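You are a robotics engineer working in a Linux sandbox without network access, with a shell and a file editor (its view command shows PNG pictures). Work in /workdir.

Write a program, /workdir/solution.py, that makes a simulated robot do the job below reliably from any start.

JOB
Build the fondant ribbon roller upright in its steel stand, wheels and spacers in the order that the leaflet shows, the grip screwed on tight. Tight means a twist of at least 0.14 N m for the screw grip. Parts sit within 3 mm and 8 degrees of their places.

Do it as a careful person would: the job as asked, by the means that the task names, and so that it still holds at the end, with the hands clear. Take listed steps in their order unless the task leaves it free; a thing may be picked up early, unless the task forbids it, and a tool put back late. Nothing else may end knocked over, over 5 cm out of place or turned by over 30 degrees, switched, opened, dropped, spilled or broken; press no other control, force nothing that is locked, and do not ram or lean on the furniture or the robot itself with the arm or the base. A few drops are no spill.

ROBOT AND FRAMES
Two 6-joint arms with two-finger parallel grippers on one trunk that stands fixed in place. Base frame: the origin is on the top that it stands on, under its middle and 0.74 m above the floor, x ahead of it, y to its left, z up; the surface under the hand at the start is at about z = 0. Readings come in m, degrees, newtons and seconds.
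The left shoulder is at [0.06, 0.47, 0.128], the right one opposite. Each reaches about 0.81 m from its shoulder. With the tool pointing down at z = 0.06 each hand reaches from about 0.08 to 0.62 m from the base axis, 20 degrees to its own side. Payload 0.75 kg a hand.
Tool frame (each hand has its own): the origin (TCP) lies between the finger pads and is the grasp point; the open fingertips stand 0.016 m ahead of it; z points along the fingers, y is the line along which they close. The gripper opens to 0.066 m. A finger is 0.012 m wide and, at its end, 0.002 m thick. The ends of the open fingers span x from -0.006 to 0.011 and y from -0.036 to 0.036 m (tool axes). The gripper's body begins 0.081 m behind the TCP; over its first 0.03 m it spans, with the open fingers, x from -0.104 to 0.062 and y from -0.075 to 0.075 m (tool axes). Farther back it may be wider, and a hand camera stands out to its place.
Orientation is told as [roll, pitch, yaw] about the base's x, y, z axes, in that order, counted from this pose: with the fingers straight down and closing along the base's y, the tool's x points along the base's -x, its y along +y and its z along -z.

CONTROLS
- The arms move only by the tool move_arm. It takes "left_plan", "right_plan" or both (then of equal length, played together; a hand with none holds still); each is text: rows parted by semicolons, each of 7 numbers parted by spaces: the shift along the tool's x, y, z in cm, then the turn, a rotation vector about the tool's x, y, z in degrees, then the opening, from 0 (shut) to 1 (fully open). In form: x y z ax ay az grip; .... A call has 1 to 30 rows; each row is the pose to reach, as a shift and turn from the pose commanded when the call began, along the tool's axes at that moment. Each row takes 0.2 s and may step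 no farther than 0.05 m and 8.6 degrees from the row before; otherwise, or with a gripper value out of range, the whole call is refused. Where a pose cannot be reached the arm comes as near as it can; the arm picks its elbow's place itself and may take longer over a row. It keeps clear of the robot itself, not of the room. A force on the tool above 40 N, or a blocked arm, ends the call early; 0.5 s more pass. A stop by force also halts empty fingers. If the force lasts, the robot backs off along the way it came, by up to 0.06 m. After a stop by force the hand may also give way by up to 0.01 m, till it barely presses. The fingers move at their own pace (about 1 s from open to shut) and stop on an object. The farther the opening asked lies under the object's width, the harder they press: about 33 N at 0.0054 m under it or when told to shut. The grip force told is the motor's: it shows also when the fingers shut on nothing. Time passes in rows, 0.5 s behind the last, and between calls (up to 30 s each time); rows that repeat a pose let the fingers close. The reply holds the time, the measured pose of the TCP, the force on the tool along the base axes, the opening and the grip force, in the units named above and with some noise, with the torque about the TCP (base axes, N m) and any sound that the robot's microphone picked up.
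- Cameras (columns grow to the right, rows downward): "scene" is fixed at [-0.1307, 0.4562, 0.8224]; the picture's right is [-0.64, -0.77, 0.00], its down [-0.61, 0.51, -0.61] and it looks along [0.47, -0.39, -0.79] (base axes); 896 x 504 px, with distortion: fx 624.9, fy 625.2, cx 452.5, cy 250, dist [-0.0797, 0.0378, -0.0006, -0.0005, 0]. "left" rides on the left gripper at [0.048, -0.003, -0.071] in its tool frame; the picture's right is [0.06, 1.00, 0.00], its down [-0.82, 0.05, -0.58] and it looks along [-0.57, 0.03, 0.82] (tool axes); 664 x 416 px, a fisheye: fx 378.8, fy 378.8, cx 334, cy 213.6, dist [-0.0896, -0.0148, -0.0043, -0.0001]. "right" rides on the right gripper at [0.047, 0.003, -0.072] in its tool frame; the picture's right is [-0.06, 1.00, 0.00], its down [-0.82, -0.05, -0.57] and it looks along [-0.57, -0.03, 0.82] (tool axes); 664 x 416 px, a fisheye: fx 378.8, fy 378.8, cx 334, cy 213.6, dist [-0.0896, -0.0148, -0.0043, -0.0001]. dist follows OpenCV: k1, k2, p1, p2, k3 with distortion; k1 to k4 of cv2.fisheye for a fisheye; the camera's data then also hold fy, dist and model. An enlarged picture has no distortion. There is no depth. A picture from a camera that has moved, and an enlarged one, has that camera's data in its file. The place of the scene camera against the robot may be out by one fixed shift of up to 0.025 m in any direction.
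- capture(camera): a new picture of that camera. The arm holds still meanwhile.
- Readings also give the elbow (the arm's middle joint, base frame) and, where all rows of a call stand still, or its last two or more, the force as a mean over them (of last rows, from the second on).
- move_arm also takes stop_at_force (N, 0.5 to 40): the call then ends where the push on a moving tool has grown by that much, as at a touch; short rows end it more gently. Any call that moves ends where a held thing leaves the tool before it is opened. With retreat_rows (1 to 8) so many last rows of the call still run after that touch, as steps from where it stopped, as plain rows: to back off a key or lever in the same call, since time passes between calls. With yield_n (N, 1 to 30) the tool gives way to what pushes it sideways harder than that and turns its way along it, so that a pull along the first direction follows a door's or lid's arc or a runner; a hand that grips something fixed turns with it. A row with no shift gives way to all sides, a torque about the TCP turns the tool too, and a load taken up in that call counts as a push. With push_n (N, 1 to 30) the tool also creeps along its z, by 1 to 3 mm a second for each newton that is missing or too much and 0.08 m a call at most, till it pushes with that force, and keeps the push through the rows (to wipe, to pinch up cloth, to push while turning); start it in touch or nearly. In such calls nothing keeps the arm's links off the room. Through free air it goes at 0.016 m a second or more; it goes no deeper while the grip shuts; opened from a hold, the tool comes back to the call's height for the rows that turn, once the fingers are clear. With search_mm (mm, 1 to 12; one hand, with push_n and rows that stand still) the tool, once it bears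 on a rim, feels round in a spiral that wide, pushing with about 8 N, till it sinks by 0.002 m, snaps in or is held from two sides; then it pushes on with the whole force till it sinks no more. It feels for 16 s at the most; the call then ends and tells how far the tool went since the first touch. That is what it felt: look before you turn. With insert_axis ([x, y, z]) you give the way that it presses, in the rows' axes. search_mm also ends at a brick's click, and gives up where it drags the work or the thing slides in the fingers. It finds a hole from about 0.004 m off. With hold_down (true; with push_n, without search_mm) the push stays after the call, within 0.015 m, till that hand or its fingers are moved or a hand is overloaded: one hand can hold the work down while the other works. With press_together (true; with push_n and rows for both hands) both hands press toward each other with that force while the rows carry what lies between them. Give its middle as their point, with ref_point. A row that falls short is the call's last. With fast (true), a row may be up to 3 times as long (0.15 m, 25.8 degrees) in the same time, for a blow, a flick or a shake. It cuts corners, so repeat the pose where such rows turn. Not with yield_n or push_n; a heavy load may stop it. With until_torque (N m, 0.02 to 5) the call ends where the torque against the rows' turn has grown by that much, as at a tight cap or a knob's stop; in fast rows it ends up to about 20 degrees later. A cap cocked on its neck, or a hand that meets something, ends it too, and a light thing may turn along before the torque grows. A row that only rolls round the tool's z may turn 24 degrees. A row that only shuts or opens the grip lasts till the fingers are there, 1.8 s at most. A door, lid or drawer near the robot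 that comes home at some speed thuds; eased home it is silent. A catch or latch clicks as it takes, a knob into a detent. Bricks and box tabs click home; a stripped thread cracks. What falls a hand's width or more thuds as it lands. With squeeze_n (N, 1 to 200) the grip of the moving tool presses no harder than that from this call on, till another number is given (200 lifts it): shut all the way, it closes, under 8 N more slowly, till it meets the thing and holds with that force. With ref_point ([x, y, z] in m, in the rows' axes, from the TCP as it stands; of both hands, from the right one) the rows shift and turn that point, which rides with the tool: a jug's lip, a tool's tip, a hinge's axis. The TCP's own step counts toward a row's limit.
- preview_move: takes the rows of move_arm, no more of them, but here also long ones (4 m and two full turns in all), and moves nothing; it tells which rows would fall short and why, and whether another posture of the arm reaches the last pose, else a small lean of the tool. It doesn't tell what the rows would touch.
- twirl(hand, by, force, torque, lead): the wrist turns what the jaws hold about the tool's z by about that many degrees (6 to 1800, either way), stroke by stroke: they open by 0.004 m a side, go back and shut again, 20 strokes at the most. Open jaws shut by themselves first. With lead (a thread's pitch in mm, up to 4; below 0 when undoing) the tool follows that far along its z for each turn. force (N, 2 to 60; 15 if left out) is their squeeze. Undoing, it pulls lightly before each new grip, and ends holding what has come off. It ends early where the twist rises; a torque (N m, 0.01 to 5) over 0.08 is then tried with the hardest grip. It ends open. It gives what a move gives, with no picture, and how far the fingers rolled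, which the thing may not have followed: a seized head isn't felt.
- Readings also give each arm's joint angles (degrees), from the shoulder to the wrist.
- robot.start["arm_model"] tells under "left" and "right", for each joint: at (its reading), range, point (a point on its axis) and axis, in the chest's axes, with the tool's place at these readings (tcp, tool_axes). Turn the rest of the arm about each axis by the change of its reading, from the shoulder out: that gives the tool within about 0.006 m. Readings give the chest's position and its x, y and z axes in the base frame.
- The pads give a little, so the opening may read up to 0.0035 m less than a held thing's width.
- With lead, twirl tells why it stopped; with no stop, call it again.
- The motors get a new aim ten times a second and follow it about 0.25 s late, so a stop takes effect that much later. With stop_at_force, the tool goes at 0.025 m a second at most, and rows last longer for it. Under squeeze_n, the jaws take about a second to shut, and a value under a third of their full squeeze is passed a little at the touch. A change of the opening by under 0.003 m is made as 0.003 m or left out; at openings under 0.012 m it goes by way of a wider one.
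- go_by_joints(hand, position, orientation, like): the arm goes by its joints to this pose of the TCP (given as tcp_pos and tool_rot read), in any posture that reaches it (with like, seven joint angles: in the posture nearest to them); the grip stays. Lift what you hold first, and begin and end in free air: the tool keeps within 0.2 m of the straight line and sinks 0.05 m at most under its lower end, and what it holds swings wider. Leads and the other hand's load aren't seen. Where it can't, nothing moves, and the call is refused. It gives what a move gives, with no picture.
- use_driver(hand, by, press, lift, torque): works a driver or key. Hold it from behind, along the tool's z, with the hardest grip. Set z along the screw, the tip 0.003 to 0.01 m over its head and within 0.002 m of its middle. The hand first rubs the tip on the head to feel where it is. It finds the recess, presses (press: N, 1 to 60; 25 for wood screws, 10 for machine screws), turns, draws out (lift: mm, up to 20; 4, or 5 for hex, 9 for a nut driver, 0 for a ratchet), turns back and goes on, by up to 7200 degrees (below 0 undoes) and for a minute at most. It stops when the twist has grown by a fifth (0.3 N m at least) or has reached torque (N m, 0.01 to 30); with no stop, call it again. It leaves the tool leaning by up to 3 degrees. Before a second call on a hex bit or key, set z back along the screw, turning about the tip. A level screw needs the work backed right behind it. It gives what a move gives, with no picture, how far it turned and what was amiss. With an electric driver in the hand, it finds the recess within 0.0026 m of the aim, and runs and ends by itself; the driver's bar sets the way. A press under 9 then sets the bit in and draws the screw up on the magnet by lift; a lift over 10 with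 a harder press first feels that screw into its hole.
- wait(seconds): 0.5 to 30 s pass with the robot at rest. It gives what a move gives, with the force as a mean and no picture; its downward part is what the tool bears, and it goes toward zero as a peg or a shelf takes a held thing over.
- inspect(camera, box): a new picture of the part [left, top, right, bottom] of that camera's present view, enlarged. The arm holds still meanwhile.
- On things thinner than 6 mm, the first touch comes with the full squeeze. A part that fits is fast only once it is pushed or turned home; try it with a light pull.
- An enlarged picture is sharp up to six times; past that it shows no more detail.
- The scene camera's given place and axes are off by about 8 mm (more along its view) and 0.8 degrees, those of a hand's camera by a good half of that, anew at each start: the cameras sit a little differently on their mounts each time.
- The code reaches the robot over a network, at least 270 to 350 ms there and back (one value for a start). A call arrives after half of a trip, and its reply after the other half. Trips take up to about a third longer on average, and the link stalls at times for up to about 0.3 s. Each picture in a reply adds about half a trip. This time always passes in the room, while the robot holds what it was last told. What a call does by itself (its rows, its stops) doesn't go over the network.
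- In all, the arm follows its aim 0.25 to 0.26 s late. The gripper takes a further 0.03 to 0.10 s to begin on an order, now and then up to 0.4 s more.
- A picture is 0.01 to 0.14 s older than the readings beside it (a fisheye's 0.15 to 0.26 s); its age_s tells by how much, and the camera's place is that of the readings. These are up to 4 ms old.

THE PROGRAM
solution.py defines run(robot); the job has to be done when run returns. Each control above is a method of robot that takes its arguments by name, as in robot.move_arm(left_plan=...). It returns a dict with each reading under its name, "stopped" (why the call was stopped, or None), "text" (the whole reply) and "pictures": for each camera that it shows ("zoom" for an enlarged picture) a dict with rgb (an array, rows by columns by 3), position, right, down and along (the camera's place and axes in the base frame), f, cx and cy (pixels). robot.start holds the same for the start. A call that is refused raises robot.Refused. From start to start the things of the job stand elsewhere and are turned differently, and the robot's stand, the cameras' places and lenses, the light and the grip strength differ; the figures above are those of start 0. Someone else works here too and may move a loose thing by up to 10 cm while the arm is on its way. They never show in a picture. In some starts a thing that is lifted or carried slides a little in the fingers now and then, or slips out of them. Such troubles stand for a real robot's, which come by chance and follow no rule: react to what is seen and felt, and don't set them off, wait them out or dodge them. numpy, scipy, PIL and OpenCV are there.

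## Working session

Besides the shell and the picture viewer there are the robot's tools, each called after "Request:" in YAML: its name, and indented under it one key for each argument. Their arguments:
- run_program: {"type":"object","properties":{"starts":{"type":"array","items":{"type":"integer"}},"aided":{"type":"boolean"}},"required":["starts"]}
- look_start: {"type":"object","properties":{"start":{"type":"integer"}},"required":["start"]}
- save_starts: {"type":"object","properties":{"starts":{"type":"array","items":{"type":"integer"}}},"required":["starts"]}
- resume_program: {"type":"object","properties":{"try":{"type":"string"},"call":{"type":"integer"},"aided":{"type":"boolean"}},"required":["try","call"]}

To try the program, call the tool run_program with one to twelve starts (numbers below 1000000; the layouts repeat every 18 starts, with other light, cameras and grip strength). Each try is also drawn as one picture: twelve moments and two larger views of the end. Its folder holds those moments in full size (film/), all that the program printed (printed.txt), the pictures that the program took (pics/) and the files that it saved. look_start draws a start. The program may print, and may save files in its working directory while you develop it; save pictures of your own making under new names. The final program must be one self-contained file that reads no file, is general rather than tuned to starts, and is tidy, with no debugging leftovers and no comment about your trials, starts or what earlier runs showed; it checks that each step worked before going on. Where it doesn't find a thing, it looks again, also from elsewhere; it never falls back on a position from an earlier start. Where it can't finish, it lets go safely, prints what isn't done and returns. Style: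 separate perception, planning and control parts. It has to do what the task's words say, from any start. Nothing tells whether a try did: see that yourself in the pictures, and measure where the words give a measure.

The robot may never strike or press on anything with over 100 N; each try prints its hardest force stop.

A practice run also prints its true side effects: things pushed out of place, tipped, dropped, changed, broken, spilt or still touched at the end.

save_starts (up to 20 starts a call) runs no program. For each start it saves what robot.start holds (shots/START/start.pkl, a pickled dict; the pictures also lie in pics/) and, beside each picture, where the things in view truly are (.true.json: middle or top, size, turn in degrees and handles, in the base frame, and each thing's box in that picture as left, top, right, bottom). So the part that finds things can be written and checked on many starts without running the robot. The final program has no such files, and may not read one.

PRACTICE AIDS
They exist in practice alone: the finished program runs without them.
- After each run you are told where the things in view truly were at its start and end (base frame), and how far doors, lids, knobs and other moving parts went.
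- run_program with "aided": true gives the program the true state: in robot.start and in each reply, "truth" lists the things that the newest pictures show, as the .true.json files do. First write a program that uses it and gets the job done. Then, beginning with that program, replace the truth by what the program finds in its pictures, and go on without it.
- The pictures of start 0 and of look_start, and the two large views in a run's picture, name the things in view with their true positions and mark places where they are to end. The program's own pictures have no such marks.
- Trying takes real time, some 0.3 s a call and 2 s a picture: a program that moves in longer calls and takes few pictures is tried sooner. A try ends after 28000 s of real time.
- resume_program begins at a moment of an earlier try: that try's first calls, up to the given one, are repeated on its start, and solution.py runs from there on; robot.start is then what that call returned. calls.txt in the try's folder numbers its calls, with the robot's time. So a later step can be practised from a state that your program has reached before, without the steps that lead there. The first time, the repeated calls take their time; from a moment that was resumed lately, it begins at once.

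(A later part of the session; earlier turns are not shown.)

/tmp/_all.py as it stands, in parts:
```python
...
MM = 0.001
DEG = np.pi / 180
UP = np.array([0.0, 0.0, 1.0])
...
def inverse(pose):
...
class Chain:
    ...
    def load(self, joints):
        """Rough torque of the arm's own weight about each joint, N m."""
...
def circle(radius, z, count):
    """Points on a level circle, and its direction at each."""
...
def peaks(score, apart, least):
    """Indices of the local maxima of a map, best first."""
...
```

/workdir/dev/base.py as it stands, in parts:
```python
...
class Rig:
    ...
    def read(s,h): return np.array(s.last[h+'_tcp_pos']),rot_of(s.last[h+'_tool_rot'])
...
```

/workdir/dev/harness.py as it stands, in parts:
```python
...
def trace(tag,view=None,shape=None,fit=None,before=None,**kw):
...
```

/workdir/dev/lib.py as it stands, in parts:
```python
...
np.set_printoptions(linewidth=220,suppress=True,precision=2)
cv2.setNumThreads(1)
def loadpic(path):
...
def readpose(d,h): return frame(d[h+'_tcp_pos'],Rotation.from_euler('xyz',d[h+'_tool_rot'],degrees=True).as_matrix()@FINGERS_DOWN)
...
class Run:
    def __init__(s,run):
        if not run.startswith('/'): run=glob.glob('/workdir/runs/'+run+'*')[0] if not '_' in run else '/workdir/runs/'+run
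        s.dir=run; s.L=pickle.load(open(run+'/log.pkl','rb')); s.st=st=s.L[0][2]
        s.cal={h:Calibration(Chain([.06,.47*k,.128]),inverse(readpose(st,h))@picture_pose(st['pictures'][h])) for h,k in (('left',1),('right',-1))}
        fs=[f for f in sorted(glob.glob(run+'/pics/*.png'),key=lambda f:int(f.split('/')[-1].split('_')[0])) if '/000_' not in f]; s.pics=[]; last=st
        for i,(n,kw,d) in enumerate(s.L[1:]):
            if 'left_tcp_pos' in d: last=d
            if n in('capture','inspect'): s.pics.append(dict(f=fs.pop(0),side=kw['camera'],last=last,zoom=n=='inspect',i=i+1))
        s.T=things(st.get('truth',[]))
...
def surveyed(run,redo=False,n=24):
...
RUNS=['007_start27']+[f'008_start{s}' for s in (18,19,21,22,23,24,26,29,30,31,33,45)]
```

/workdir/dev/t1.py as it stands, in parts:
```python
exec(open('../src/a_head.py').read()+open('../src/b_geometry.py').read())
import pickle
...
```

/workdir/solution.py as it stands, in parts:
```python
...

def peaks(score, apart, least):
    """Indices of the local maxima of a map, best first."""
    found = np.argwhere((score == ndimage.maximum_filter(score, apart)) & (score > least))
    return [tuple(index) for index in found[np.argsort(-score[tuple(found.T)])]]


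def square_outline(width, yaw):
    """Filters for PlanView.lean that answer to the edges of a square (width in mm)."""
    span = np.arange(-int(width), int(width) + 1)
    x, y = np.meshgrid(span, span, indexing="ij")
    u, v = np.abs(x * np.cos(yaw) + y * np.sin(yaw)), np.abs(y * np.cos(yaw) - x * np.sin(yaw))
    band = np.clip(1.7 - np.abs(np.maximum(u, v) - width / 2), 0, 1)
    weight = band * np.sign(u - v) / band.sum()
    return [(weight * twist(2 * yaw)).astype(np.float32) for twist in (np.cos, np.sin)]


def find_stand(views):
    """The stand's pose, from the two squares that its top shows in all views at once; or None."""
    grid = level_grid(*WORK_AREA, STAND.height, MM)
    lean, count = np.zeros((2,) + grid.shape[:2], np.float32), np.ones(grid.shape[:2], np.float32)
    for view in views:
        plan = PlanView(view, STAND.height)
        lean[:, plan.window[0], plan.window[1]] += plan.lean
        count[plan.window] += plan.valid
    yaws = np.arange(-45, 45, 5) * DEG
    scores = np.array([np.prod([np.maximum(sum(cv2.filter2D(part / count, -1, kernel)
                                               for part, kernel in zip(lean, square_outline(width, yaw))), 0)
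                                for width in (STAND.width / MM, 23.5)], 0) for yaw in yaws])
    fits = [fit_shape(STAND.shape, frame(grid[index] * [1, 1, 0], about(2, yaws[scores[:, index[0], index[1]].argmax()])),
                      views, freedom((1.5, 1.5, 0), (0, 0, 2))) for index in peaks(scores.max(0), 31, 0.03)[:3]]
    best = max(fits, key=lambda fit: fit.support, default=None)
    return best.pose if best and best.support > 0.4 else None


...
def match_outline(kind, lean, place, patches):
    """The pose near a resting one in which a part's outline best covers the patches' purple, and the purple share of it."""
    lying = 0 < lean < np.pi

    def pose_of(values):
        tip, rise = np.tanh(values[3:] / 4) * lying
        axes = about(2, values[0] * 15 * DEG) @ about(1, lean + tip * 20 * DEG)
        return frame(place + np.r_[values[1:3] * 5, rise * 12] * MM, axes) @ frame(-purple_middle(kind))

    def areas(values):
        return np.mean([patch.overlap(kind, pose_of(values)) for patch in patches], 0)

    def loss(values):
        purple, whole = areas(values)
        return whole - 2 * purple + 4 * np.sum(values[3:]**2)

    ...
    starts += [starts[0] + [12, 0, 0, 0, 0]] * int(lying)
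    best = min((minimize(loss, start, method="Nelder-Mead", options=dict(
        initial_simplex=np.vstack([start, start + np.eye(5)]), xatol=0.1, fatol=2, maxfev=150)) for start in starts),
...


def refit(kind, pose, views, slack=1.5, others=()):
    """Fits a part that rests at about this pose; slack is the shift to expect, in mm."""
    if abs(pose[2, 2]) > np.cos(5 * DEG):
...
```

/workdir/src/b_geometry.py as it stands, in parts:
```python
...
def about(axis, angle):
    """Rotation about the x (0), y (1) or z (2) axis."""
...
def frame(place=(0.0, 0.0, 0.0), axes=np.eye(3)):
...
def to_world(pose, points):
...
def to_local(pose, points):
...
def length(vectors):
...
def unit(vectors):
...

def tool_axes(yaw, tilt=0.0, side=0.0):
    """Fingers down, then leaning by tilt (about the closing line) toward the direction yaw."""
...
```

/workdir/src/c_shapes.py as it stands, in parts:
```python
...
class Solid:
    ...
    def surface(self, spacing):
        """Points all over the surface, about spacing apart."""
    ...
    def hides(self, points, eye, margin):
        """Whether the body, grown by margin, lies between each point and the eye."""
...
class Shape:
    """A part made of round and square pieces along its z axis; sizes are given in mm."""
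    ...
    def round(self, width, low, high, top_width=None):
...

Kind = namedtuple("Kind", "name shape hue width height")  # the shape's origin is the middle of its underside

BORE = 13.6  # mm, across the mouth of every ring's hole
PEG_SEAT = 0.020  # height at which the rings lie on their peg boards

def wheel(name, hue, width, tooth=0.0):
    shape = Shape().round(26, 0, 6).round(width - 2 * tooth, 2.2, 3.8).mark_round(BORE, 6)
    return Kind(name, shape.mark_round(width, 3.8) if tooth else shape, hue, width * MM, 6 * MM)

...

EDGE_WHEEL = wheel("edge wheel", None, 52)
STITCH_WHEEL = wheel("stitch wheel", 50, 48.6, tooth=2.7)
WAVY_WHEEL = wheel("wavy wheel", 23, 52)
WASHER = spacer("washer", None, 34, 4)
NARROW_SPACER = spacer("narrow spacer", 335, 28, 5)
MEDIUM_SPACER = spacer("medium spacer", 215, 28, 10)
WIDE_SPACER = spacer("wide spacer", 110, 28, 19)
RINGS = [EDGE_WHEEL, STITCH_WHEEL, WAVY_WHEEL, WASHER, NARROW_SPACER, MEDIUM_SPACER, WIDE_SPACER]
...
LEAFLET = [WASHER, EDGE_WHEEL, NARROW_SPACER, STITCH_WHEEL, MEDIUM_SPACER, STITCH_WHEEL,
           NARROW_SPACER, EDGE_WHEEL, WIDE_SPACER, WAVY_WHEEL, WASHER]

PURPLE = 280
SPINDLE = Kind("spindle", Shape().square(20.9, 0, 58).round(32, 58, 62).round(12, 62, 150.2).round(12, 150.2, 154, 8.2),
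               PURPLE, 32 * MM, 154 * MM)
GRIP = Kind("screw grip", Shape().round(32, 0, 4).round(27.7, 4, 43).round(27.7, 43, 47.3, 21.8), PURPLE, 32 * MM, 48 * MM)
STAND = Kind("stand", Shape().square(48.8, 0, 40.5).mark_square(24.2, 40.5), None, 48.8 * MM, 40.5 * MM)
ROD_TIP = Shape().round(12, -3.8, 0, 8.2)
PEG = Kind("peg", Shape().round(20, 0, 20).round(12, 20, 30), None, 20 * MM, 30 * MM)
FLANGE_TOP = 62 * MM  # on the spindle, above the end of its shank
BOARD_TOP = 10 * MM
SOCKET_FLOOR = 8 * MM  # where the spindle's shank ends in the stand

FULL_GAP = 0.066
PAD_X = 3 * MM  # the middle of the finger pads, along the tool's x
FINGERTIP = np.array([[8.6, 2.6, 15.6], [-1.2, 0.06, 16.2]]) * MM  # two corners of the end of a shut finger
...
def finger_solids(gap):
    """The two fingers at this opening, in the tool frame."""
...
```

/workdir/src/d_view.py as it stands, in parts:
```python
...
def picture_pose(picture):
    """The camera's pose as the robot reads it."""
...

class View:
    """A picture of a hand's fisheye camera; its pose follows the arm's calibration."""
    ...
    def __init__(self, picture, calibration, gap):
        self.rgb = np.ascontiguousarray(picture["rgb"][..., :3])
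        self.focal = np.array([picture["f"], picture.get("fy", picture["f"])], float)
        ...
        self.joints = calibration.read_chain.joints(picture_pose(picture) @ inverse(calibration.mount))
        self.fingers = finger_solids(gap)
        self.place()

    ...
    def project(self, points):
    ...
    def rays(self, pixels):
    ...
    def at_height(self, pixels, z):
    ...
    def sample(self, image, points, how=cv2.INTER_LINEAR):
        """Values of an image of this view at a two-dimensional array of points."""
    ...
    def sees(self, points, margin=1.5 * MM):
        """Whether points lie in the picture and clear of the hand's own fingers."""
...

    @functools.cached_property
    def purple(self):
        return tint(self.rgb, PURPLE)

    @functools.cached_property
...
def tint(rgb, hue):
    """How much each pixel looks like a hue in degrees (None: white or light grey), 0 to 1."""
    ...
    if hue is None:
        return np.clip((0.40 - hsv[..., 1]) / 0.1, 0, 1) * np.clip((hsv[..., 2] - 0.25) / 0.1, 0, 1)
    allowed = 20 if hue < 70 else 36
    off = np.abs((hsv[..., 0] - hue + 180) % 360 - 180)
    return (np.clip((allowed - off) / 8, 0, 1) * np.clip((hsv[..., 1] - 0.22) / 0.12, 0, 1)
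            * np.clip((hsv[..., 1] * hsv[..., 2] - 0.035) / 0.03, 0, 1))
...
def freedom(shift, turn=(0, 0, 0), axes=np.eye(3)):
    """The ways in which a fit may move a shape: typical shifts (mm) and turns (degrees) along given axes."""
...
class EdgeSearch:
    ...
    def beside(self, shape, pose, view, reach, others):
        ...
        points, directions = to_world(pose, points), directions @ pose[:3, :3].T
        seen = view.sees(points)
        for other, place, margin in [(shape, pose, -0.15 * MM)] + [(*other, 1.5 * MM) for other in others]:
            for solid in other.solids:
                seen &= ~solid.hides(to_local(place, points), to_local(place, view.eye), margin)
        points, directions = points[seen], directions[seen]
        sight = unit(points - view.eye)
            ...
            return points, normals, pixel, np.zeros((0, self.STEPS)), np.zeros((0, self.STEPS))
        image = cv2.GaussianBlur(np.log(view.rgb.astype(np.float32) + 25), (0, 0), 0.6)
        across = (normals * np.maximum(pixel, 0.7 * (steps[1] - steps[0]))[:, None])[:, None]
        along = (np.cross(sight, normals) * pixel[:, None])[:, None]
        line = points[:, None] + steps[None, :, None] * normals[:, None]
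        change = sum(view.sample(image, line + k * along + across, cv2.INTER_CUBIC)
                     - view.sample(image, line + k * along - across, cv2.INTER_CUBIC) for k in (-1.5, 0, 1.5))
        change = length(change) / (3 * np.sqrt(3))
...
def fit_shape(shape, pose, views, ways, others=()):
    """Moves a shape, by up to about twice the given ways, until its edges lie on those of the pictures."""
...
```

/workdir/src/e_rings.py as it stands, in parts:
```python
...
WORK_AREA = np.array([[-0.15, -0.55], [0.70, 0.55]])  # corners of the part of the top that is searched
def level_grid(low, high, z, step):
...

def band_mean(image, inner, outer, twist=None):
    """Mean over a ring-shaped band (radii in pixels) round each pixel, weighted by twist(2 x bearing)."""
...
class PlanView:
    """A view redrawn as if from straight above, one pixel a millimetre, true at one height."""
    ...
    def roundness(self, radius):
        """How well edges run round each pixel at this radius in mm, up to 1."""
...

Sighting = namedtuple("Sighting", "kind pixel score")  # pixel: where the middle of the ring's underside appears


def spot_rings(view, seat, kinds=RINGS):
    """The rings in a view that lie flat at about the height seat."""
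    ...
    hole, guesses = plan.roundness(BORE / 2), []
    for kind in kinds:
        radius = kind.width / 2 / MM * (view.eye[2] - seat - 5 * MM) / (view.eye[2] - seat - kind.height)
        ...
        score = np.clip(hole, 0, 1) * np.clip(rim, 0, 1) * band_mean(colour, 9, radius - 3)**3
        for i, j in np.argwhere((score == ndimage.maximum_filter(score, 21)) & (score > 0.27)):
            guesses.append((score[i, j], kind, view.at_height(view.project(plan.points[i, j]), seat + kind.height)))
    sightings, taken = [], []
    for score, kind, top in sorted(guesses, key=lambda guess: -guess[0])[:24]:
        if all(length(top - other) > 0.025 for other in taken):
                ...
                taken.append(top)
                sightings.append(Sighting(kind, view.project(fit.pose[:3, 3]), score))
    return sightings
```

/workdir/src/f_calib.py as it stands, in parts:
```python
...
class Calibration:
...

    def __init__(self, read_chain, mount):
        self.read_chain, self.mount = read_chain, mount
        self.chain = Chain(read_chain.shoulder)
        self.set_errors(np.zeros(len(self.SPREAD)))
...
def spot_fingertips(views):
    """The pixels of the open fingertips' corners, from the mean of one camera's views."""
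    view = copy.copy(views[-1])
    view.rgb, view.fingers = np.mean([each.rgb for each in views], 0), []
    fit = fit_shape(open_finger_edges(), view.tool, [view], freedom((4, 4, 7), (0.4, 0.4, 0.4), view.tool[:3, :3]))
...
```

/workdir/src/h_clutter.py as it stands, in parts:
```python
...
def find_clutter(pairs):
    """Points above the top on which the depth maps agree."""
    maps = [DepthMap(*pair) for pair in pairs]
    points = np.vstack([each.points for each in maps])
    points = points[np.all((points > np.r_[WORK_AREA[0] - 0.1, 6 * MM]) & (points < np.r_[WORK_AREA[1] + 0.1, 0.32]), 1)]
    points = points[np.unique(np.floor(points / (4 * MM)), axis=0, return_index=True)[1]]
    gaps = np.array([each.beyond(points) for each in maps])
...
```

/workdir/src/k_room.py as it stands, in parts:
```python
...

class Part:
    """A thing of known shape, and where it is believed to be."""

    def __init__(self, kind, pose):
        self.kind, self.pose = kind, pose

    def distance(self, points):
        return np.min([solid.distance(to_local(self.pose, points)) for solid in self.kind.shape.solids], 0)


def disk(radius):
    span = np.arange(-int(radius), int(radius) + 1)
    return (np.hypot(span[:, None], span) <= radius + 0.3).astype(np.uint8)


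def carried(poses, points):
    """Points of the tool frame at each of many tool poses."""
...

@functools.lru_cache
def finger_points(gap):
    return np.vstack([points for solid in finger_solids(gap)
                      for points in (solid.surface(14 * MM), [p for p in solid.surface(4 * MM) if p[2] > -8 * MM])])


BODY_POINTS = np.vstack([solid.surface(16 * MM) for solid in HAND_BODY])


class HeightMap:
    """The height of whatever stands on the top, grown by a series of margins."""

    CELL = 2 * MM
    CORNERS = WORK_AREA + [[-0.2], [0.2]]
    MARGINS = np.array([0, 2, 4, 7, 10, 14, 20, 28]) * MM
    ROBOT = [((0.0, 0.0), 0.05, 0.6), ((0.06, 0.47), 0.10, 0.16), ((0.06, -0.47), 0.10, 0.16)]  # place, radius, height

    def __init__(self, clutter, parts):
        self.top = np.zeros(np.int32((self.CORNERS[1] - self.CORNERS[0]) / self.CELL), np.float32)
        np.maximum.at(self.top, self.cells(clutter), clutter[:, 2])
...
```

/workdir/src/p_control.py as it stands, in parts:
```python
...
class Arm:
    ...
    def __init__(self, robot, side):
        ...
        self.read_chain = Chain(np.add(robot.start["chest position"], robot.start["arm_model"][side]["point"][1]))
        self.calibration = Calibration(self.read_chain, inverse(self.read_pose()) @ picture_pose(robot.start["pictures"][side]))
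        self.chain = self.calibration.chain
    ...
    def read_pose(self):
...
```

```bash
cd /workdir; python - <<'EOF'
import re
def sub(f,a,b,cnt=1):
    s=open(f).read(); assert a in s,(f,a); open(f,'w').write(s.replace(a,b) if cnt==0 else s.replace(a,b,cnt))
# shapes
f='src/c_shapes.py'
sub(f,'''FLANGE_TOP = 62 * MM''','''MAT = Kind("whatever a loose part lies on", Shape().round(110, -1, 0), None, 110 * MM, 0.0)
ORDER = [SPINDLE] + LEAFLET + [GRIP]
FLANGE_TOP = 62 * MM''')
sub(f,'''FULL_GAP = 0.066''','''

class Part:
    """A thing of known shape, and where it is believed to be."""

    def __init__(self, kind, pose):
        self.kind, self.pose = kind, pose

    def corners(self):
        return to_world(self.pose, np.vstack([solid.corners for solid in self.kind.shape.solids]))

    def distance(self, points):
        return np.min([solid.distance(to_local(self.pose, points)) for solid in self.kind.shape.solids], 0)


FULL_GAP = 0.066''')
sub(f,'''in the stand


''','''in the stand

''')
sub('src/b_geometry.py','''def tool_axes(''','''def upright(pose):
    """Whether a pose's z axis is about vertical, either way up."""
    return abs(pose[2, 2]) > np.cos(5 * DEG)


def tool_axes(''')
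# views
f='src/d_view.py'
sub(f,'''        self.fingers = finger_solids(gap)
        self.place()''','''        self.fingers, self.tints = finger_solids(gap), {}
        self.place()''')
sub(f,'''    @functools.cached_property
    def purple(self):
        return tint(self.rgb, PURPLE)
''','''    def shows(self, points, shape, pose, others):
        """Whether points on a shape are in sight, past the fingers, the shape itself and other (shape, pose) pairs."""
        seen = self.sees(points)
        for other, place, margin in [(shape, pose, -0.15 * MM)] + [(*other, 1.5 * MM) for other in others]:
            for solid in other.solids:
                seen &= ~solid.hides(to_local(place, points), to_local(place, self.eye), margin)
        return seen

    def tinted(self, hue):
        if hue not in self.tints:
            self.tints[hue] = tint(self.rgb, hue)
        return self.tints[hue]

    @functools.cached_property
    def log_image(self):
        return cv2.GaussianBlur(np.log(self.rgb.astype(np.float32) + 25), (0, 0), 0.6)
''')
sub(f,'''        seen = view.sees(points)
        for other, place, margin in [(shape, pose, -0.15 * MM)] + [(*other, 1.5 * MM) for other in others]:
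            for solid in other.solids:
                seen &= ~solid.hides(to_local(place, points), to_local(place, view.eye), margin)
''','''        seen = view.shows(points, shape, pose, others)
''')
sub(f,'''        image = cv2.GaussianBlur(np.log(view.rgb.astype(np.float32) + 25), (0, 0), 0.6)
''','')
sub(f,'''view.sample(image, line + k * along + across, cv2.INTER_CUBIC)
                     - view.sample(image, line''','''view.sample(view.log_image, line + k * along + across, cv2.INTER_CUBIC)
                     - view.sample(view.log_image, line''')
s=open(f).read().rstrip('\n')+'''


@functools.lru_cache
def skin(kind):
    """Points on the faces of a part that have its colour."""
    points = np.vstack([solid.surface(3 * MM) for solid in kind.shape.solids[:2 if kind is SPINDLE else None]])
    return points[length(points[:, :2]) > 8.5 * MM]


def colour_share(kind, pose, views, others=()):
    """The share of a part's visible faces that shows its colour."""
    points = to_world(pose, skin(kind))
    values = np.concatenate([view.sample(view.tinted(kind.hue), points[None])[0, view.shows(points, kind.shape, pose, others)]
                             for view in views])
    return float(values.sum() / max(len(values), 10))


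'''
open(f,'w').write(s)
EOF
cat > src/g_parts.py <<'EOF'
# ----------------------------------------------------------------------------
# Perception: finding the stand, and parts wherever and however they lie
# ----------------------------------------------------------------------------


def square_outline(width, yaw):
    """Filters for PlanView.lean that answer to the edges of a square (width in mm)."""
    span = np.arange(-int(width), int(width) + 1)
    x, y = np.meshgrid(span, span, indexing="ij")
    u, v = np.abs(x * np.cos(yaw) + y * np.sin(yaw)), np.abs(y * np.cos(yaw) - x * np.sin(yaw))
    band = np.clip(1.7 - np.abs(np.maximum(u, v) - width / 2), 0, 1)
    weight = band * np.sign(u - v) / band.sum()
    return [(weight * twist(2 * yaw)).astype(np.float32) for twist in (np.cos, np.sin)]


def find_stand(views):
    """The stand's pose, from the two squares that its top shows in all views at once; or None."""
    grid = level_grid(*WORK_AREA, STAND.height, MM)
    lean, count = np.zeros((2,) + grid.shape[:2], np.float32), np.ones(grid.shape[:2], np.float32)
    for view in views:
        plan = PlanView(view, STAND.height)
        lean[:, plan.window[0], plan.window[1]] += plan.lean
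        count[plan.window] += plan.valid
    yaws = np.arange(-45, 45, 5) * DEG
    scores = np.array([np.prod([np.maximum(sum(cv2.filter2D(part / count, -1, kernel)
                                               for part, kernel in zip(lean, square_outline(width, yaw))), 0)
                                for width in (STAND.width / MM, 23.5)], 0) for yaw in yaws])
    fits = [fit_shape(STAND.shape, frame(grid[index] * [1, 1, 0], about(2, yaws[scores[:, index[0], index[1]].argmax()])),
                      views, freedom((1.5, 1.5, 0), (0, 0, 2))) for index in peaks(scores.max(0), 31, 0.03)[:3]]
    best = max(fits, key=lambda fit: fit.support, default=None)
    return best.pose if best and best.support > 0.4 else None


def best_views(views, place, count=8):
    """The views that look down on a place most steeply."""
    seeing = [view for view in views if view.sees(place[None], 6 * MM)[0]]
    return sorted(seeing, key=lambda view: unit(place - view.eye)[2])[:count]


def middle_of(kind):
    """The middle of the coloured body of a part, in its own frame."""
    return UP * (FLANGE_TOP if kind is SPINDLE else kind.height) / 2


def refit(kind, pose, views, slack=1.5, others=()):
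    """Fits a part that rests at about this pose; slack is the shift to expect, in mm."""
    if upright(pose):
        straight_up = frame(pose[:3, 3], about(2, np.arctan2(pose[1, 0], pose[0, 0])) @ about(0, np.pi * (pose[2, 2] < 0)))
        return fit_shape(kind.shape, straight_up, views, freedom((slack, slack, 0), (0, 0, 7 * (kind is SPINDLE))), others)
    level = about(2, np.arctan2(pose[1, 2], pose[0, 2]))
    solid = len(views) > 1
    ways = freedom((slack, slack, 0.3 + solid), (0, 1 + 2 * solid, 2), level)
    if kind is SPINDLE:
        ways = np.vstack([ways, freedom((0, 0, 0), (0, 0, 15), pose[:3, :3])])
    return fit_shape(kind.shape, pose, views, ways, others)


def likeness(kind, fit, views, others=()):
    """How well both the edges and the colour bear out a fit."""
    return fit.support * colour_share(kind, fit.pose, views, others)


class Patch:
    """The colour of a kind of part round a place, redrawn on a card that faces the camera, one pixel a millimetre."""

    HALF = 50

    def __init__(self, view, kind, place):
        self.kind, self.eye, self.range, along = kind, view.eye, length(place - view.eye), unit(place - view.eye)
        right = unit(np.cross(view.pose[:3, 1], along))
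        self.axes = np.c_[right, np.cross(along, right), along]
        span = np.arange(-self.HALF, self.HALF + 1) * MM
        points = place + span[None, :, None] * right + span[:, None, None] * self.axes[:, 1]
        self.valid = view.sample(view.clear_mask, points, cv2.INTER_NEAREST).astype(np.float32)
        self.colour = view.sample(view.tinted(kind.hue), points) * self.valid

    def overlap(self, pose):
        """The coloured area within the outline of the part's coloured pieces, and that outline's whole area."""
        pieces = [(solid, 1.0) for solid in self.kind.shape.solids]
        if self.kind is SPINDLE:
            pieces = pieces[:2] + [(pieces[2][0], 0.0)] * int(to_local(pose, self.eye)[2] > FLANGE_TOP)
        mask = np.zeros(self.valid.shape, np.float32)
        for solid, coloured in pieces:
            local = (to_world(pose, solid.corners) - self.eye) @ self.axes
            pixels = local[:, :2] / np.maximum(local[:, 2:], 0.01) * self.range / MM + self.HALF
            pixels -= 0.6 * unit(pixels - pixels.mean(0))
            cv2.fillConvexPoly(mask, cv2.convexHull(np.int32(pixels * 16)), coloured, shift=4)
        return np.vdot(mask, self.colour), np.vdot(mask, self.valid)


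# How parts come to rest, other than rings on their faces: the lean of the z axis, and the height of the middle.
RESTS = {SPINDLE: [(88 * DEG, 15 * MM), (0, 31 * MM), (0, 31 * MM + BOARD_TOP), (88 * DEG, 20 * MM + BOARD_TOP)],
         GRIP: [(93 * DEG, 15 * MM), (93 * DEG, 15 * MM + BOARD_TOP), (0, 24 * MM), (np.pi, 24 * MM)],
         **{kind: [(90 * DEG, 14 * MM), (90 * DEG, 14 * MM + BOARD_TOP)] for kind in (NARROW_SPACER, MEDIUM_SPACER, WIDE_SPACER)}}


def match_outline(kind, lean, place, patches):
    """The pose near a resting one in which a part's outline best covers the patches' colour, and the coloured share of it."""
    lying = 0 < lean < np.pi

    def pose_of(values):
        tip, rise = np.tanh(values[3:] / 4) * lying
        axes = about(2, values[0] * 15 * DEG) @ about(1, lean + tip * 20 * DEG)
        return frame(place + np.r_[values[1:3] * 5, rise * 12] * MM, axes) @ frame(-middle_of(kind))

    def areas(values):
        return np.mean([patch.overlap(pose_of(values)) for patch in patches], 0)

    def loss(values):
        coloured, whole = areas(values)
        return whole - 2 * coloured + 4 * np.sum(values[3:]**2)

    turns = np.arange(0, 24, 2) if lying else np.arange(0, 6, 2)
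    starts = [min((np.array([turn, 0, 0, 0, 0.0]) for turn in turns), key=loss)]
    starts += [starts[0] + [12, 0, 0, 0, 0]] * int(lying)
    best = min((minimize(loss, start, method="Nelder-Mead", options=dict(
        initial_simplex=np.vstack([start, start + np.eye(5)]), xatol=0.1, fatol=2, maxfev=150)) for start in starts),
        key=lambda result: result.fun)
    coloured, whole = areas(best.x)
    return pose_of(best.x), coloured / max(whole, 1)


def fits_by_colour(kind, views, known):
    """Fits of a part in its resting poses, wherever the views agree on its colour, away from known parts."""
    for lean, height in RESTS.get(kind, []):
        grid = level_grid(*WORK_AREA, height, 3 * MM)
        valid = np.array([view.sample(view.clear_mask, grid, cv2.INTER_NEAREST) for view in views], np.float32)
        colour = np.array([view.sample(view.tinted(kind.hue), grid) for view in views]) * valid
        votes = ndimage.gaussian_filter(colour.sum(0) / (valid.sum(0) + 0.3), 2.5)
        for index in [index for index in peaks(votes, 13, 0.3) if not any(part.distance(grid[index]) < 0 for part in known)][:5]:
            seeing = [view for view, seen in zip(views, valid) if seen[index]]
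            seeing = seeing[::-1][::len(seeing) // 9 + 1]
            if len(seeing) > 1:
                pose, share = match_outline(kind, lean, grid[index], [Patch(view, kind, grid[index]) for view in seeing])
                if share > 0.45:
                    yield refit(kind, pose, seeing)


def hole_rays(view, kind):
    """The directions in which a view shows what may be the hole of such a ring."""
    plan = PlanView(view, BOARD_TOP + kind.height)
    score = np.clip(plan.roundness(BORE / 2), 0, 1) * band_mean(tint(plan.rgb, kind.hue) * plan.valid, 8.5, 12)**2
    return [unit(plan.points[index] - view.eye) for index in peaks(score, 15, 0.15)[:16]]


def crossings(eyes, rays):
    """Points above the top that several rays pass closely, those with the most rays first."""
    i, j = np.nonzero(np.triu(rays @ rays.T < np.cos(12 * DEG)))
    across = np.cross(np.cross(rays[i], rays[j]), rays[j])
    points = eyes[i] + rays[i] * (np.sum((eyes[j] - eyes[i]) * across, 1) / np.sum(rays[i] * across, 1))[:, None]
    points = points[(length(np.cross(points - eyes[j], rays[j])) < 2.5 * MM) & (np.abs(points[:, 2] - 0.08) < 0.085)]
    votes = np.exp(-(length(np.cross(points[:, None] - eyes, rays)) / (2.5 * MM))**2).sum(1)
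    found = []
    for point in points[np.argsort(-votes)][:np.sum(votes > 2)]:
        if all(length(point - other) > 0.015 for other in found):
            found.append(point)
    return found


def fits_by_hole(kind, views, known):
    """Fits of a ring, flat or leaning, wherever the views agree on a hole in its colour, away from known parts."""
    sightings = np.reshape([(view.eye, ray) for view in views for ray in hole_rays(view, kind)], (-1, 2, 3))
    holes = [hole for hole in crossings(*sightings.swapaxes(0, 1)) if not any(part.distance(hole) < 3 * MM for part in known)]
    tilts = [(0, 0)] + [(tilt, yaw) for tilt, count in ((16, 6), (32, 10), (48, 14)) for yaw in np.arange(count) * 360 / count]
    for hole in holes[:8]:
        seeing = best_views(views, hole, 6)
        poses = [frame(hole, about(2, yaw * DEG) @ about(1, tilt * DEG)) @ frame(-UP * kind.height) for tilt, yaw in tilts]
        if seeing and max(colour_share(kind, pose, seeing) for pose in poses[:7]) > 0.4:
            fit = max((fit_shape(kind.shape, pose, seeing[::2], freedom((1, 1, 1.5), (5, 5, 0))) for pose in poses),
                      key=lambda fit: likeness(kind, fit, seeing))
            yield fit_shape(kind.shape, fit.pose, seeing, freedom((1, 1, 1.5), (3, 3, 0)))


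def settled(kind, pose):
    """A ring that was found about flat on the top, a board or a peg lies exactly so."""
    level = min((0, BOARD_TOP, PEG_SEAT), key=lambda level: abs(pose[2, 3] - level))
    return frame(np.r_[pose[:2, 3], level]) if kind in RINGS and upright(pose) and abs(pose[2, 3] - level) < 3 * MM else pose


def find_parts(wanted, guesses, views, fixed):
    """As many parts of the wanted kinds as the views show: where guessed if they lie there, else anywhere."""
    found = []

    def missing(kind):
        return wanted.count(kind) - sum(part.kind is kind for part in found)

    def accept(kind, fits, others=()):
        rated = [(likeness(kind, fit, seeing, others), settled(kind, fit.pose)) for fit in fits
                 for seeing in [best_views(views, to_world(fit.pose, middle_of(kind)))] if seeing]
        for score, pose in sorted(rated, key=lambda entry: -entry[0]):
            trace("rate", kind=kind.name, score=score, at=pose[:3, 3] / MM, z=pose[:3, 2], quiet=True)
            taken = any(part.distance(to_world(pose, middle_of(kind))) < 0 for part in found)
            if missing(kind) > 0 and score > LIKELY and not taken:
                found.append(Part(kind, pose))

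    for guess in guesses:
        seeing, others = best_views(views, to_world(guess.pose, middle_of(guess.kind))), shapes_near(guess, fixed)
        if seeing:
            accept(guess.kind, [refit(guess.kind, guess.pose, seeing, others=others)], others)
    for kind in dict.fromkeys(wanted):
        if missing(kind):
            holes = fits_by_hole(kind, views, fixed + found) if kind in RINGS else []
            accept(kind, [*holes, *fits_by_colour(kind, views, fixed + found)])
    return found


LIKELY = 0.2


def shapes_near(part, parts):
    """Shapes and poses of those parts that may hide this one."""
    return [(other.kind.shape, other.pose) for other in parts if other is not part and other.kind is not STAND
            and length(other.pose[:2, 3] - part.pose[:2, 3]) < 0.12 and other.corners()[:, 2].max() > part.pose[2, 3] + 3 * MM]


EOF
python - <<'EOF'
f='/workdir/src/e_rings.py'
s=open(f).read()
s=s.replace('''def band_mean(''','''def peaks(score, apart, least):
    """Indices of the local maxima of a map, best first."""
    found = np.argwhere((score == ndimage.maximum_filter(score, apart)) & (score > least))
    return [tuple(index) for index in found[np.argsort(-score[tuple(found.T)])]]


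def band_mean(''',1)
s=s.replace('''        for i, j in np.argwhere((score == ndimage.maximum_filter(score, 21)) & (score > 0.27)):
            guesses.append((score[i, j], kind, view.at_height(view.project(plan.points[i, j]), seat + kind.height)))''','''        for index in peaks(score, 21, 0.27):
            guesses.append((score[index], kind, view.at_height(view.project(plan.points[index]), seat + kind.height)))''')
s=s.replace('"kind pixel score"','"kind pixel"').replace('view.project(fit.pose[:3, 3]), score))','view.project(fit.pose[:3, 3])))').replace('for score, kind, top in sorted','for _, kind, top in sorted')
s=s.replace('def spot_rings(view, seat, kinds=RINGS):','def spot_rings(view, seat):').replace('for kind in kinds:','for kind in RINGS:')
open(f,'w').write(s)
f='/workdir/src/f_calib.py'
s=open(f).read()
s=s.replace('''    view = copy.copy(views[-1])
    view.rgb, view.fingers = np.mean([each.rgb for each in views], 0), []''','''    view = copy.copy(views[-1])
    view.log_image, view.fingers = np.mean([each.log_image for each in views], 0), []''')
open(f,'w').write(s)
EOF
sed -i 's/^cv2.setNumThreads(1)/cv2.setNumThreads(1)\ndef trace(tag,*a,**k):\n    if VERBOSE: print(" ",tag,*[f"{n}={np.round(v,2) if not isinstance(v,str) else v}" for n,v in k.items() if n!="quiet"])\nVERBOSE=0/' dev/lib.py
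cat > dev/t24.py <<'EOF'
exec(open('/workdir/dev/lib.py').read())
K={k.name:k for k in RINGS}
for run in RUNS[int(sys.argv[1])::2]:
    R=surveyed(run); o=[]; bad=[]
    for n,p in R.rings:
        V=best_views(R.views,p); k=K[n]; f=refit(k,frame(p),V); o.append(f'{n[:4]} {f.support:.2f}*{colour_share(k,f.pose,V):.2f}')
        for k2 in RINGS:
            if k2 is not k: bad.append((likeness(k2,refit(k2,frame(p),V),V),k2.name[:4]+'@'+n[:4]))
    print(run,*sorted(o),'| wrong',*[f'{s:.2f}{n}' for s,n in sorted(bad)[-3:]],flush=True)
EOF
export OMP_NUM_THREADS=1 OPENBLAS_NUM_THREADS=1; python dev/t24.py 0 & python dev/t24.py 1; wait
```

```text
007_start27 edge 0.54*1.00 edge 0.54*1.00 medi 0.80*0.49 narr 0.84*0.94 narr 0.85*0.95 stit 0.43*1.00 stit 0.47*1.00 wash 0.82*0.98 wash 0.84*1.00 wavy 0.56*1.00 wide 0.75*0.84 | wrong 0.17wash@narr 0.18edge@narr 0.20wash@medi
008_start18 edge 0.56*1.00 edge 0.57*1.00 medi 0.83*0.57 narr 0.81*0.87 narr 0.82*0.91 stit 0.43*1.00 stit 0.48*1.00 wash 0.82*0.97 wash 0.85*0.98 wavy 0.60*0.97 wide 0.76*0.88 | wrong 0.17edge@narr 0.18wash@narr 0.18wash@medi
008_start19 edge 0.60*1.00 edge 0.61*1.00 medi 0.79*0.68 narr 0.77*0.98 narr 0.78*0.99 stit 0.42*1.00 stit 0.49*1.00 wash 0.78*0.97 wash 0.86*1.00 wavy 0.64*1.00 wide 0.71*0.92 | wrong 0.17wash@medi 0.18wash@edge 0.18wash@edge
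008_start21 edge 0.49*1.00 edge 0.50*1.00 medi 0.77*0.81 narr 0.67*0.96 narr 0.79*0.98 stit 0.38*1.00 stit 0.40*1.00 wash 0.71*0.97 wash 0.84*1.00 wavy 0.53*1.00 wide 0.72*0.82 | wrong 0.13wash@medi 0.14edge@narr 0.14edge@wash
008_start22 edge 0.57*1.00 edge 0.57*1.00 medi 0.80*0.49 narr 0.83*0.99 narr 0.83*1.00 stit 0.44*1.00 stit 0.50*1.00 wash 0.83*0.98 wash 0.85*1.00 wavy 0.60*1.00 wide 0.77*0.85 | wrong 0.16edge@medi 0.16edge@wash 0.19wash@medi
008_start23 edge 0.51*1.00 edge 0.53*1.00 medi 0.78*0.78 narr 0.80*0.99 narr 0.80*1.00 stit 0.39*1.00 stit 0.43*1.00 wash 0.82*0.99 wash 0.84*1.00 wavy 0.58*1.00 wide 0.73*0.96 | wrong 0.13edge@wash 0.13edge@narr 0.14wash@edge
008_start24 edge 0.48*1.00 edge 0.49*1.00 medi 0.72*0.68 narr 0.66*0.99 narr 0.74*0.94 stit 0.42*1.00 wash 0.69*0.92 wash 0.78*1.00 wavy 0.56*1.00 wide 0.66*0.90 | wrong 0.14edge@wash 0.15wash@narr 0.18wash@medi
008_start26 edge 0.58*1.00 edge 0.61*1.00 medi 0.78*0.68 narr 0.79*0.92 narr 0.80*0.88 stit 0.43*1.00 stit 0.44*1.00 wash 0.80*0.98 wash 0.81*0.98 wavy 0.63*1.00 wide 0.72*0.82 | wrong 0.17wash@medi 0.17edge@narr 0.17wash@narr
008_start29 edge 0.49*1.00 edge 0.49*1.00 medi 0.78*0.72 narr 0.66*0.97 narr 0.68*0.95 stit 0.33*1.00 stit 0.34*1.00 wash 0.73*0.97 wash 0.74*0.99 wavy 0.54*1.00 wide 0.65*0.87 | wrong 0.16edge@wash 0.16edge@narr 0.16edge@narr
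008_start30 edge 0.53*1.00 edge 0.57*1.00 medi 0.79*0.80 narr 0.77*0.96 narr 0.80*0.96 stit 0.39*1.00 stit 0.40*1.00 wash 0.78*0.98 wash 0.82*1.00 wavy 0.60*1.00 wide 0.71*0.83 | wrong 0.15edge@narr 0.16wash@edge 0.16wash@medi
008_start31 edge 0.46*1.00 edge 0.46*1.00 medi 0.78*0.80 narr 0.63*0.99 narr 0.67*1.00 stit 0.34*1.00 stit 0.37*1.00 wash 0.76*0.98 wash 0.78*0.99 wavy 0.54*1.00 wide 0.61*0.84 | wrong 0.13edge@narr 0.13edge@wash 0.13wash@medi
008_start33 edge 0.54*1.00 edge 0.57*1.00 medi 0.78*0.92 narr 0.72*0.96 narr 0.76*0.97 stit 0.40*1.00 stit 0.41*1.00 wash 0.75*0.98 wash 0.82*0.99 wavy 0.60*1.00 wide 0.71*0.74 | wrong 0.15edge@narr 0.15wash@edge 0.16edge@wash
008_start45 edge 0.54*1.00 edge 0.54*1.00 medi 0.79*0.44 narr 0.83*0.99 narr 0.83*0.99 stit 0.44*1.00 stit 0.48*1.00 wash 0.81*0.98 wash 0.85*0.99 wavy 0.58*1.00 wide 0.75*0.89 | wrong 0.16edge@medi 0.16edge@narr 0.21wash@medi
```

```bash
cd /workdir; cat > dev/t25.py <<'EOF'
exec(open('/workdir/dev/lib.py').read())
K={k.name:k for k in RINGS}
def gains(rgb):
    p=rgb[::3,::3].reshape(-1,3).astype(float); l=p.mean(1); p=p[(l>np.median(l))&(p.max(1)<250)]
    return np.median(p/p.mean(1,keepdims=True),0)
for run in RUNS:
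    R=surveyed(run); o=[]
    for h in('left','right'):
        g=gains(loadpic(R.dir+f'/pics/000_{h}.png')['rgb']) if glob.glob(R.dir+f'/pics/000_{h}.png') else None
        V=[v for v in R.views if v.calibration is R.cal[h]]; G=np.array([gains(v.rgb) for v in V]); g2=np.median(G,0)
        s=f'{h[0]} {g} {g2} sd{G.std(0).max():.3f}'
        for n in('medium spacer','washer'):
            p=next(p for m,p in R.rings if m==n); W=best_views(V,p,3); k=K[n]
            if W:
                c=np.median(np.vstack([v.sample(v.rgb,(circle(.011,k.height,20)[0]+p)[None])[0] for v in W]),0)
                hs=lambda c:(cv2.cvtColor(np.float32([[c]])/255,cv2.COLOR_RGB2HSV)[0,0]*[1,100,100]).astype(int)
                s+=f' {hs(c)}>{hs(c/g2)}'
        o.append(s)
    print(run[-2:],*o,sep=' | ')
EOF
python dev/t25.py
```

```text
27 | l [1.09 0.99 0.91] [1.08 0.99 0.93] sd0.004 [228  34  70]>[224  44  76] [20 13 66]>[268   1  62] | r [1.14 1.   0.86] [1.11 0.99 0.9 ] sd0.007 [229  34  68]>[224  46  76] [23 17 72]>[256   1  66]
18 | l [1.08 1.01 0.9 ] [1.07 1.01 0.93] sd0.004 [227  27  85]>[225  36  92] [30 13 93]>[311   0  87] | r [1.09 1.01 0.9 ] [1.07 1.01 0.92] sd0.010 [223  44  59]>[224  52  64] [31 12 73]>[253   2  69]
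19 | l [1.06 1.01 0.94] [1.05 1.01 0.95] sd0.004 [219  53  73]>[220  58  77] [32  9 80]>[293   0  77] | r [1.09 1.02 0.89] [1.07 1.01 0.92] sd0.006 [223  44  61]>[224  51  66] [34 12 68]>[260   1  65]
21 | l [1.05 1.01 0.95] [1.04 1.   0.96] sd0.004 [222  48  71]>[222  51  74] [28  7 73]>[286   0  70] | r [1.08 1.   0.92] [1.07 0.99 0.94] sd0.005 [222  53  69]>[222  59  73] [21 10 62]>[242   1  59]
22 | l [1.12 0.98 0.9 ] [1.11 0.98 0.91] sd0.005 [230  34  71]>[224  46  78] [19 18 74]>[342   1  66] | r [1.11 1.   0.89] [1.09 1.   0.92] sd0.005 [229  36  65]>[226  46  71] [24 15 68]>[294   1  62]
23 | l [1.08 1.01 0.91] [1.07 1.01 0.92] sd0.006 [224  39  64]>[224  48  70] [31 13 61]>[251   1  58] | r [1.09 1.01 0.9 ] [1.08 1.01 0.91] sd0.006 [224  47  65]>[224  55  72] [32 13 62]>[234   2  59]
24 | l [1.1  1.01 0.89] [1.08 1.01 0.91] sd0.006 [224  37  69]>[224  46  76] [31 15 68]>[290   0  63] | r [1.11 1.03 0.86] [1.07 1.02 0.91] sd0.018 [222  43  75]>[224  51  82] [37 12 72]>[244   2  69]
26 | l [1.03 1.01 0.96] [1.02 1.01 0.97] sd0.011 [224  39  77]>[225  42  79] [35  5 72]>[326   0  70] | r [1.06 1.01 0.93] [1.04 1.01 0.94] sd0.005 [225  30  73]>[225  36  78] [34  9 67]>[311   1  65]
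29 | l [1.12 1.   0.88] [1.12 1.   0.88] sd0.009 [222  42  76]>[221  54  86] [27 22 82]>[347   1  73] | r [1.08 1.02 0.9 ] [1.05 1.01 0.94] sd0.012 [228  43  76]>[228  49  81] [36  9 70]>[277   1  67]
30 | l [1.04 1.01 0.95] [1.03 1.01 0.97] sd0.005 [222  41  78]>[223  44  81] [29  6 71]>[351   1  69] | r [1.07 1.01 0.91] [1.05 1.01 0.95] sd0.007 [223  45  68]>[223  51  72] [31  9 69]>[307   1  66]
31 | l [1.07 1.   0.93] [1.06 1.   0.94] sd0.003 [223  39  72]>[222  46  76] [25 11 70]>[351   1  66] | r [1.08 1.   0.91] [1.05 1.   0.95] sd0.009 [227  44  72]>[226  50  76] [27  9 69]>[279   0  65]
33 | l [1.05 1.   0.96] [1.03 0.99 0.98] sd0.012 [224  45  73]>[222  47  74] [ 0  3 67]>[261   0  65] | r [1.05 1.   0.94] [1.02 1.   0.98] sd0.010 [222  47  81]>[222  48  83] [ 0  1 63]>[238   1  63]
45 | l [1.08 1.   0.92] [1.07 1.   0.93] sd0.009 [226  36  70]>[225  44  75] [25 12 61]>[318   1  58] | r [1.15 1.01 0.84] [1.1  1.01 0.89] sd0.014 [230  28  63]>[226  42  71] [29 19 66]>[303   1  60]
```

```bash
cd /workdir; cat > dev/ed.py <<'EOF'
def sub(f,a,b,cnt=1):
    f='/workdir/'+f if not f.startswith('/') else f
    s=open(f).read(); assert a in s,(f,a); open(f,'w').write(s.replace(a,b) if cnt==0 else s.replace(a,b,cnt))
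EOF
python - <<'EOF'
exec(open('/workdir/dev/ed.py').read())
sub('src/d_view.py','''        self.rgb = np.ascontiguousarray(picture["rgb"][..., :3])''','''        self.rgb = np.uint8(np.minimum(picture["rgb"][..., :3] * calibration.gains + 0.5, 255))''')
sub('src/d_view.py','''class View:''','''def white_balance(rgb):
    """Gains for red, green and blue that make the brighter half of a picture grey."""
    pixels = rgb[::3, ::3, :3].reshape(-1, 3) + 1.0
    bright = pixels[pixels.mean(1) >= np.median(pixels.mean(1))]
    cast = np.clip(np.median(bright / bright.mean(1, keepdims=True), 0), 0.85, 1.15)**0.85
    return 1 / cast


class View:''')
sub('src/d_view.py','''    cast = np.clip(np.median(bright / bright.mean(1, keepdims=True), 0), 0.85, 1.15)**0.85
    return 1 / cast''','''    return np.clip(np.median(bright / bright.mean(1, keepdims=True), 0), 0.85, 1.15)**-0.85''')
sub('src/f_calib.py','''    def __init__(self, read_chain, mount):
        self.read_chain, self.mount = read_chain, mount
''','''    def __init__(self, read_chain, read_pose, picture):
        self.read_chain, self.mount = read_chain, inverse(read_pose) @ picture_pose(picture)
        self.gains = white_balance(picture["rgb"])
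''')
sub('src/p_control.py','''inverse(self.read_pose()) @ picture_pose(robot.start["pictures"][side]))''','''self.read_pose(), robot.start["pictures"][side])''')
sub('dev/lib.py','''inverse(readpose(st,h))@picture_pose(st['pictures'][h]))''','''readpose(st,h),dict(st['pictures'][h],rgb=loadpic(run+f'/pics/000_{h}.png')['rgb']))''')
EOF
cat > dev/t26.py <<'EOF'
exec(open('/workdir/dev/t18.py').read().split("if __name__")[0])
K={k.name:k for k in RINGS}; D={}
for run in RUNS:
    R=surveyed(run); d=pickle.load(open(f'/tmp/scene_{run}.pkl','rb'))
    for k,P in [(K[n],frame(p)) for n,p in R.rings]+[(SPINDLE,d[2]),(GRIP,d[3])]:
        for v in best_views(R.views,P[:3,3],6):
            p=to_world(P,skin(k)); p=p[v.shows(p,k.shape,P,())]
            if len(p)>10: D.setdefault(k.name,[]).append(cv2.cvtColor(np.float32([[np.median(v.sample(v.rgb,p[None])[0],0)]])/255,cv2.COLOR_RGB2HSV)[0,0])
for n,x in D.items(): print(n,np.percentile(x,[1,50,99],axis=0).T.tolist().__repr__()[:0],np.percentile(x,[1,50,99],axis=0).T.ravel())
EOF
python dev/t26.py
```

```text
edge wheel  [ 39.36 193.33 216.43   0.01   0.06   0.14   0.79   0.99   1.  ]
stitch wheel  [45.64 52.53 66.73  0.4   0.59  0.72  0.8   0.91  0.98]
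wavy wheel  [20.48 23.57 32.74  0.46  0.61  0.71  0.81  0.9   0.96]
washer  [119.31 240.   348.9    0.01   0.03   0.09   0.53   0.68   0.88]
narrow spacer  [307.77 325.83 331.65   0.23   0.36   0.5    0.6    0.73   0.88]
medium spacer  [220.18 224.3  228.51   0.27   0.38   0.52   0.49   0.59   0.72]
wide spacer  [109.01 121.85 134.54   0.2    0.3    0.43   0.28   0.39   0.56]
spindle  [260.85 271.56 288.4    0.18   0.35   0.51   0.23   0.39   0.69]
screw grip  [267.97 274.44 282.39   0.37   0.48   0.54   0.32   0.54   0.64]
```

```bash
cd /workdir; python - <<'EOF'
exec(open('/workdir/dev/ed.py').read())
f='src/c_shapes.py'
sub(f,'''Kind = namedtuple("Kind", "name shape hue width height")  # the shape's origin is the middle of its underside''',
'''# A shape's origin is the middle of its underside; clarity is the share of its edges that a picture usually shows.
Kind = namedtuple("Kind", "name shape hue width height clarity", defaults=[0.75])''')
sub(f,'''def wheel(name, hue, width, tooth=0.0):''','''def wheel(name, hue, width, clarity, tooth=0.0):''')
sub(f,'''hue, width * MM, 6 * MM)''','''hue, width * MM, 6 * MM, clarity)''')
sub(f,'''"edge wheel", None, 52)''','''"edge wheel", None, 52, 0.53)''')
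sub(f,'''"stitch wheel", 50, 48.6, tooth''','''"stitch wheel", 54, 48.6, 0.41, tooth''')
sub(f,'''"wavy wheel", 23, 52)''','''"wavy wheel", 24, 52, 0.55)''')
sub(f,'335, 28','324, 28'); sub(f,'215, 28','224, 28'); sub(f,'110, 28','120, 28'); sub(f,'PURPLE = 280','PURPLE = 273')
sub(f,'PURPLE, 32 * MM, 154 * MM)','PURPLE, 32 * MM, 154 * MM, 0.6)')
sub(f,'''.round(27.7, 43, 47.3, 21.8), PURPLE, 32 * MM, 48 * MM)''','''.round(27.7, 43, 47.3, 21.8),
            PURPLE, 32 * MM, 48 * MM, 0.6)''')
f='src/d_view.py'
sub(f,'np.clip((0.40 - hsv[..., 1]) / 0.1, 0, 1)','np.clip((0.30 - hsv[..., 1]) / 0.1, 0, 1)')
sub(f,'allowed = 20 if hue < 70 else 36','allowed = 20 if hue < 70 else 32')
sub(f,'np.clip((hsv[..., 1] - 0.22) / 0.12, 0, 1)','np.clip((hsv[..., 1] - 0.17) / 0.12, 0, 1)')
f='src/g_parts.py'
sub(f,'''    """How well both the edges and the colour bear out a fit."""
    return fit.support * colour_share(kind, fit.pose, views, others)''','''    """How well both the edges and the colour bear out a fit; about 1 where the part is really there."""
    return fit.support / kind.clarity * min(colour_share(kind, fit.pose, views, others) / 0.7, 1)''')
sub(f,'''LIKELY = 0.2


''','')
sub(f,'''def likeness(''','''LIKELY = 0.5  # the least likeness at which a part counts as seen


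def likeness(''')
# clutter
sub('src/h_clutter.py','''np.r_[WORK_AREA[1] + 0.1, 0.32]), 1)]
''','''np.r_[WORK_AREA[1] + 0.1, 0.26]), 1)]
    for shoulder in {tuple(view.calibration.read_chain.shoulder[:2]) for view, _ in pairs}:
        points = points[(length(points[:, :2] - shoulder) > 0.17) | (points[:, 2] < 0.12)]
''')
sub('src/h_clutter.py','''"""Points above the top on which the depth maps agree."""''','''"""Points above the top on which the depth maps agree, without those of the arms themselves."""''')
EOF
cat > dev/t27.py <<'EOF'
exec(open('/workdir/dev/lib.py').read())
K={k.name:k for k in RINGS}; LOG=[]
def trace(tag,**k): LOG.append((k['kind'],k['score']))
for run in RUNS[int(sys.argv[1])::2]:
    R=surveyed(run,redo=True); t=time.time(); LOG.clear(); st=find_stand(R.views)
    P=find_parts(ORDER,[],R.views,[Part(STAND,st)]); o=[]
    for p in P:
        c=to_local(R.W,to_world(p.pose,UP*p.kind.height/2)); T=[t for t in R.T if p.kind.name in t['name']]
        e=min([length(np.array(t['centre'])-c) for t in T],default=np.nan)
        if not e<.002: o.append(f'{p.kind.name} off {e*1000:.1f}')
    rej=sorted([(s,k.name) for k in K.values() for s in sorted([s for n,s in LOG if n==k.name])[::-1][ORDER.count(k):]]+[(s,k.name) for k in(SPINDLE,GRIP) for s in [s for n,s in LOG if n==k.name and 0]])[-2:]
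    acc=sorted([(s,k.name) for k in dict.fromkeys(ORDER) for s in sorted([s for n,s in LOG if n==k.name])[::-1][:ORDER.count(k)]])[:3]
    print(run,len(R.rings),f'res {R.res.max()*1000:.1f}',len(P),f'{time.time()-t:.0f}s',o,[f'{s:.2f}{n[:6]}' for s,n in acc],[f'{s:.2f}{n[:6]}' for s,n in rej],flush=True)
EOF
export OMP_NUM_THREADS=1 OPENBLAS_NUM_THREADS=1; timeout 570 python dev/t27.py 0 & timeout 570 python dev/t27.py 1; wait
```

```text
008_start18 11 res 0.4 13 162s [] ['0.87spindl', '0.88screw ', '1.05wide s'] ['0.67narrow', '0.79stitch']
007_start27 11 res 0.6 12 165s [] ['0.41wavy w', '0.77spindl', '0.88screw '] ['0.58narrow', '0.64stitch']
008_start19 11 res 0.7 13 158s [] ['0.93spindl', '0.96wide s', '1.00screw '] ['0.62narrow', '0.69stitch']
008_start21 11 res 0.6 13 176s [] ['0.72spindl', '0.88screw ', '0.90stitch'] ['0.77stitch', '0.83stitch']
008_start22 11 res 1.3 13 149s [] ['0.82spindl', '0.89screw ', '1.02stitch'] ['0.62medium', '0.92stitch']
```

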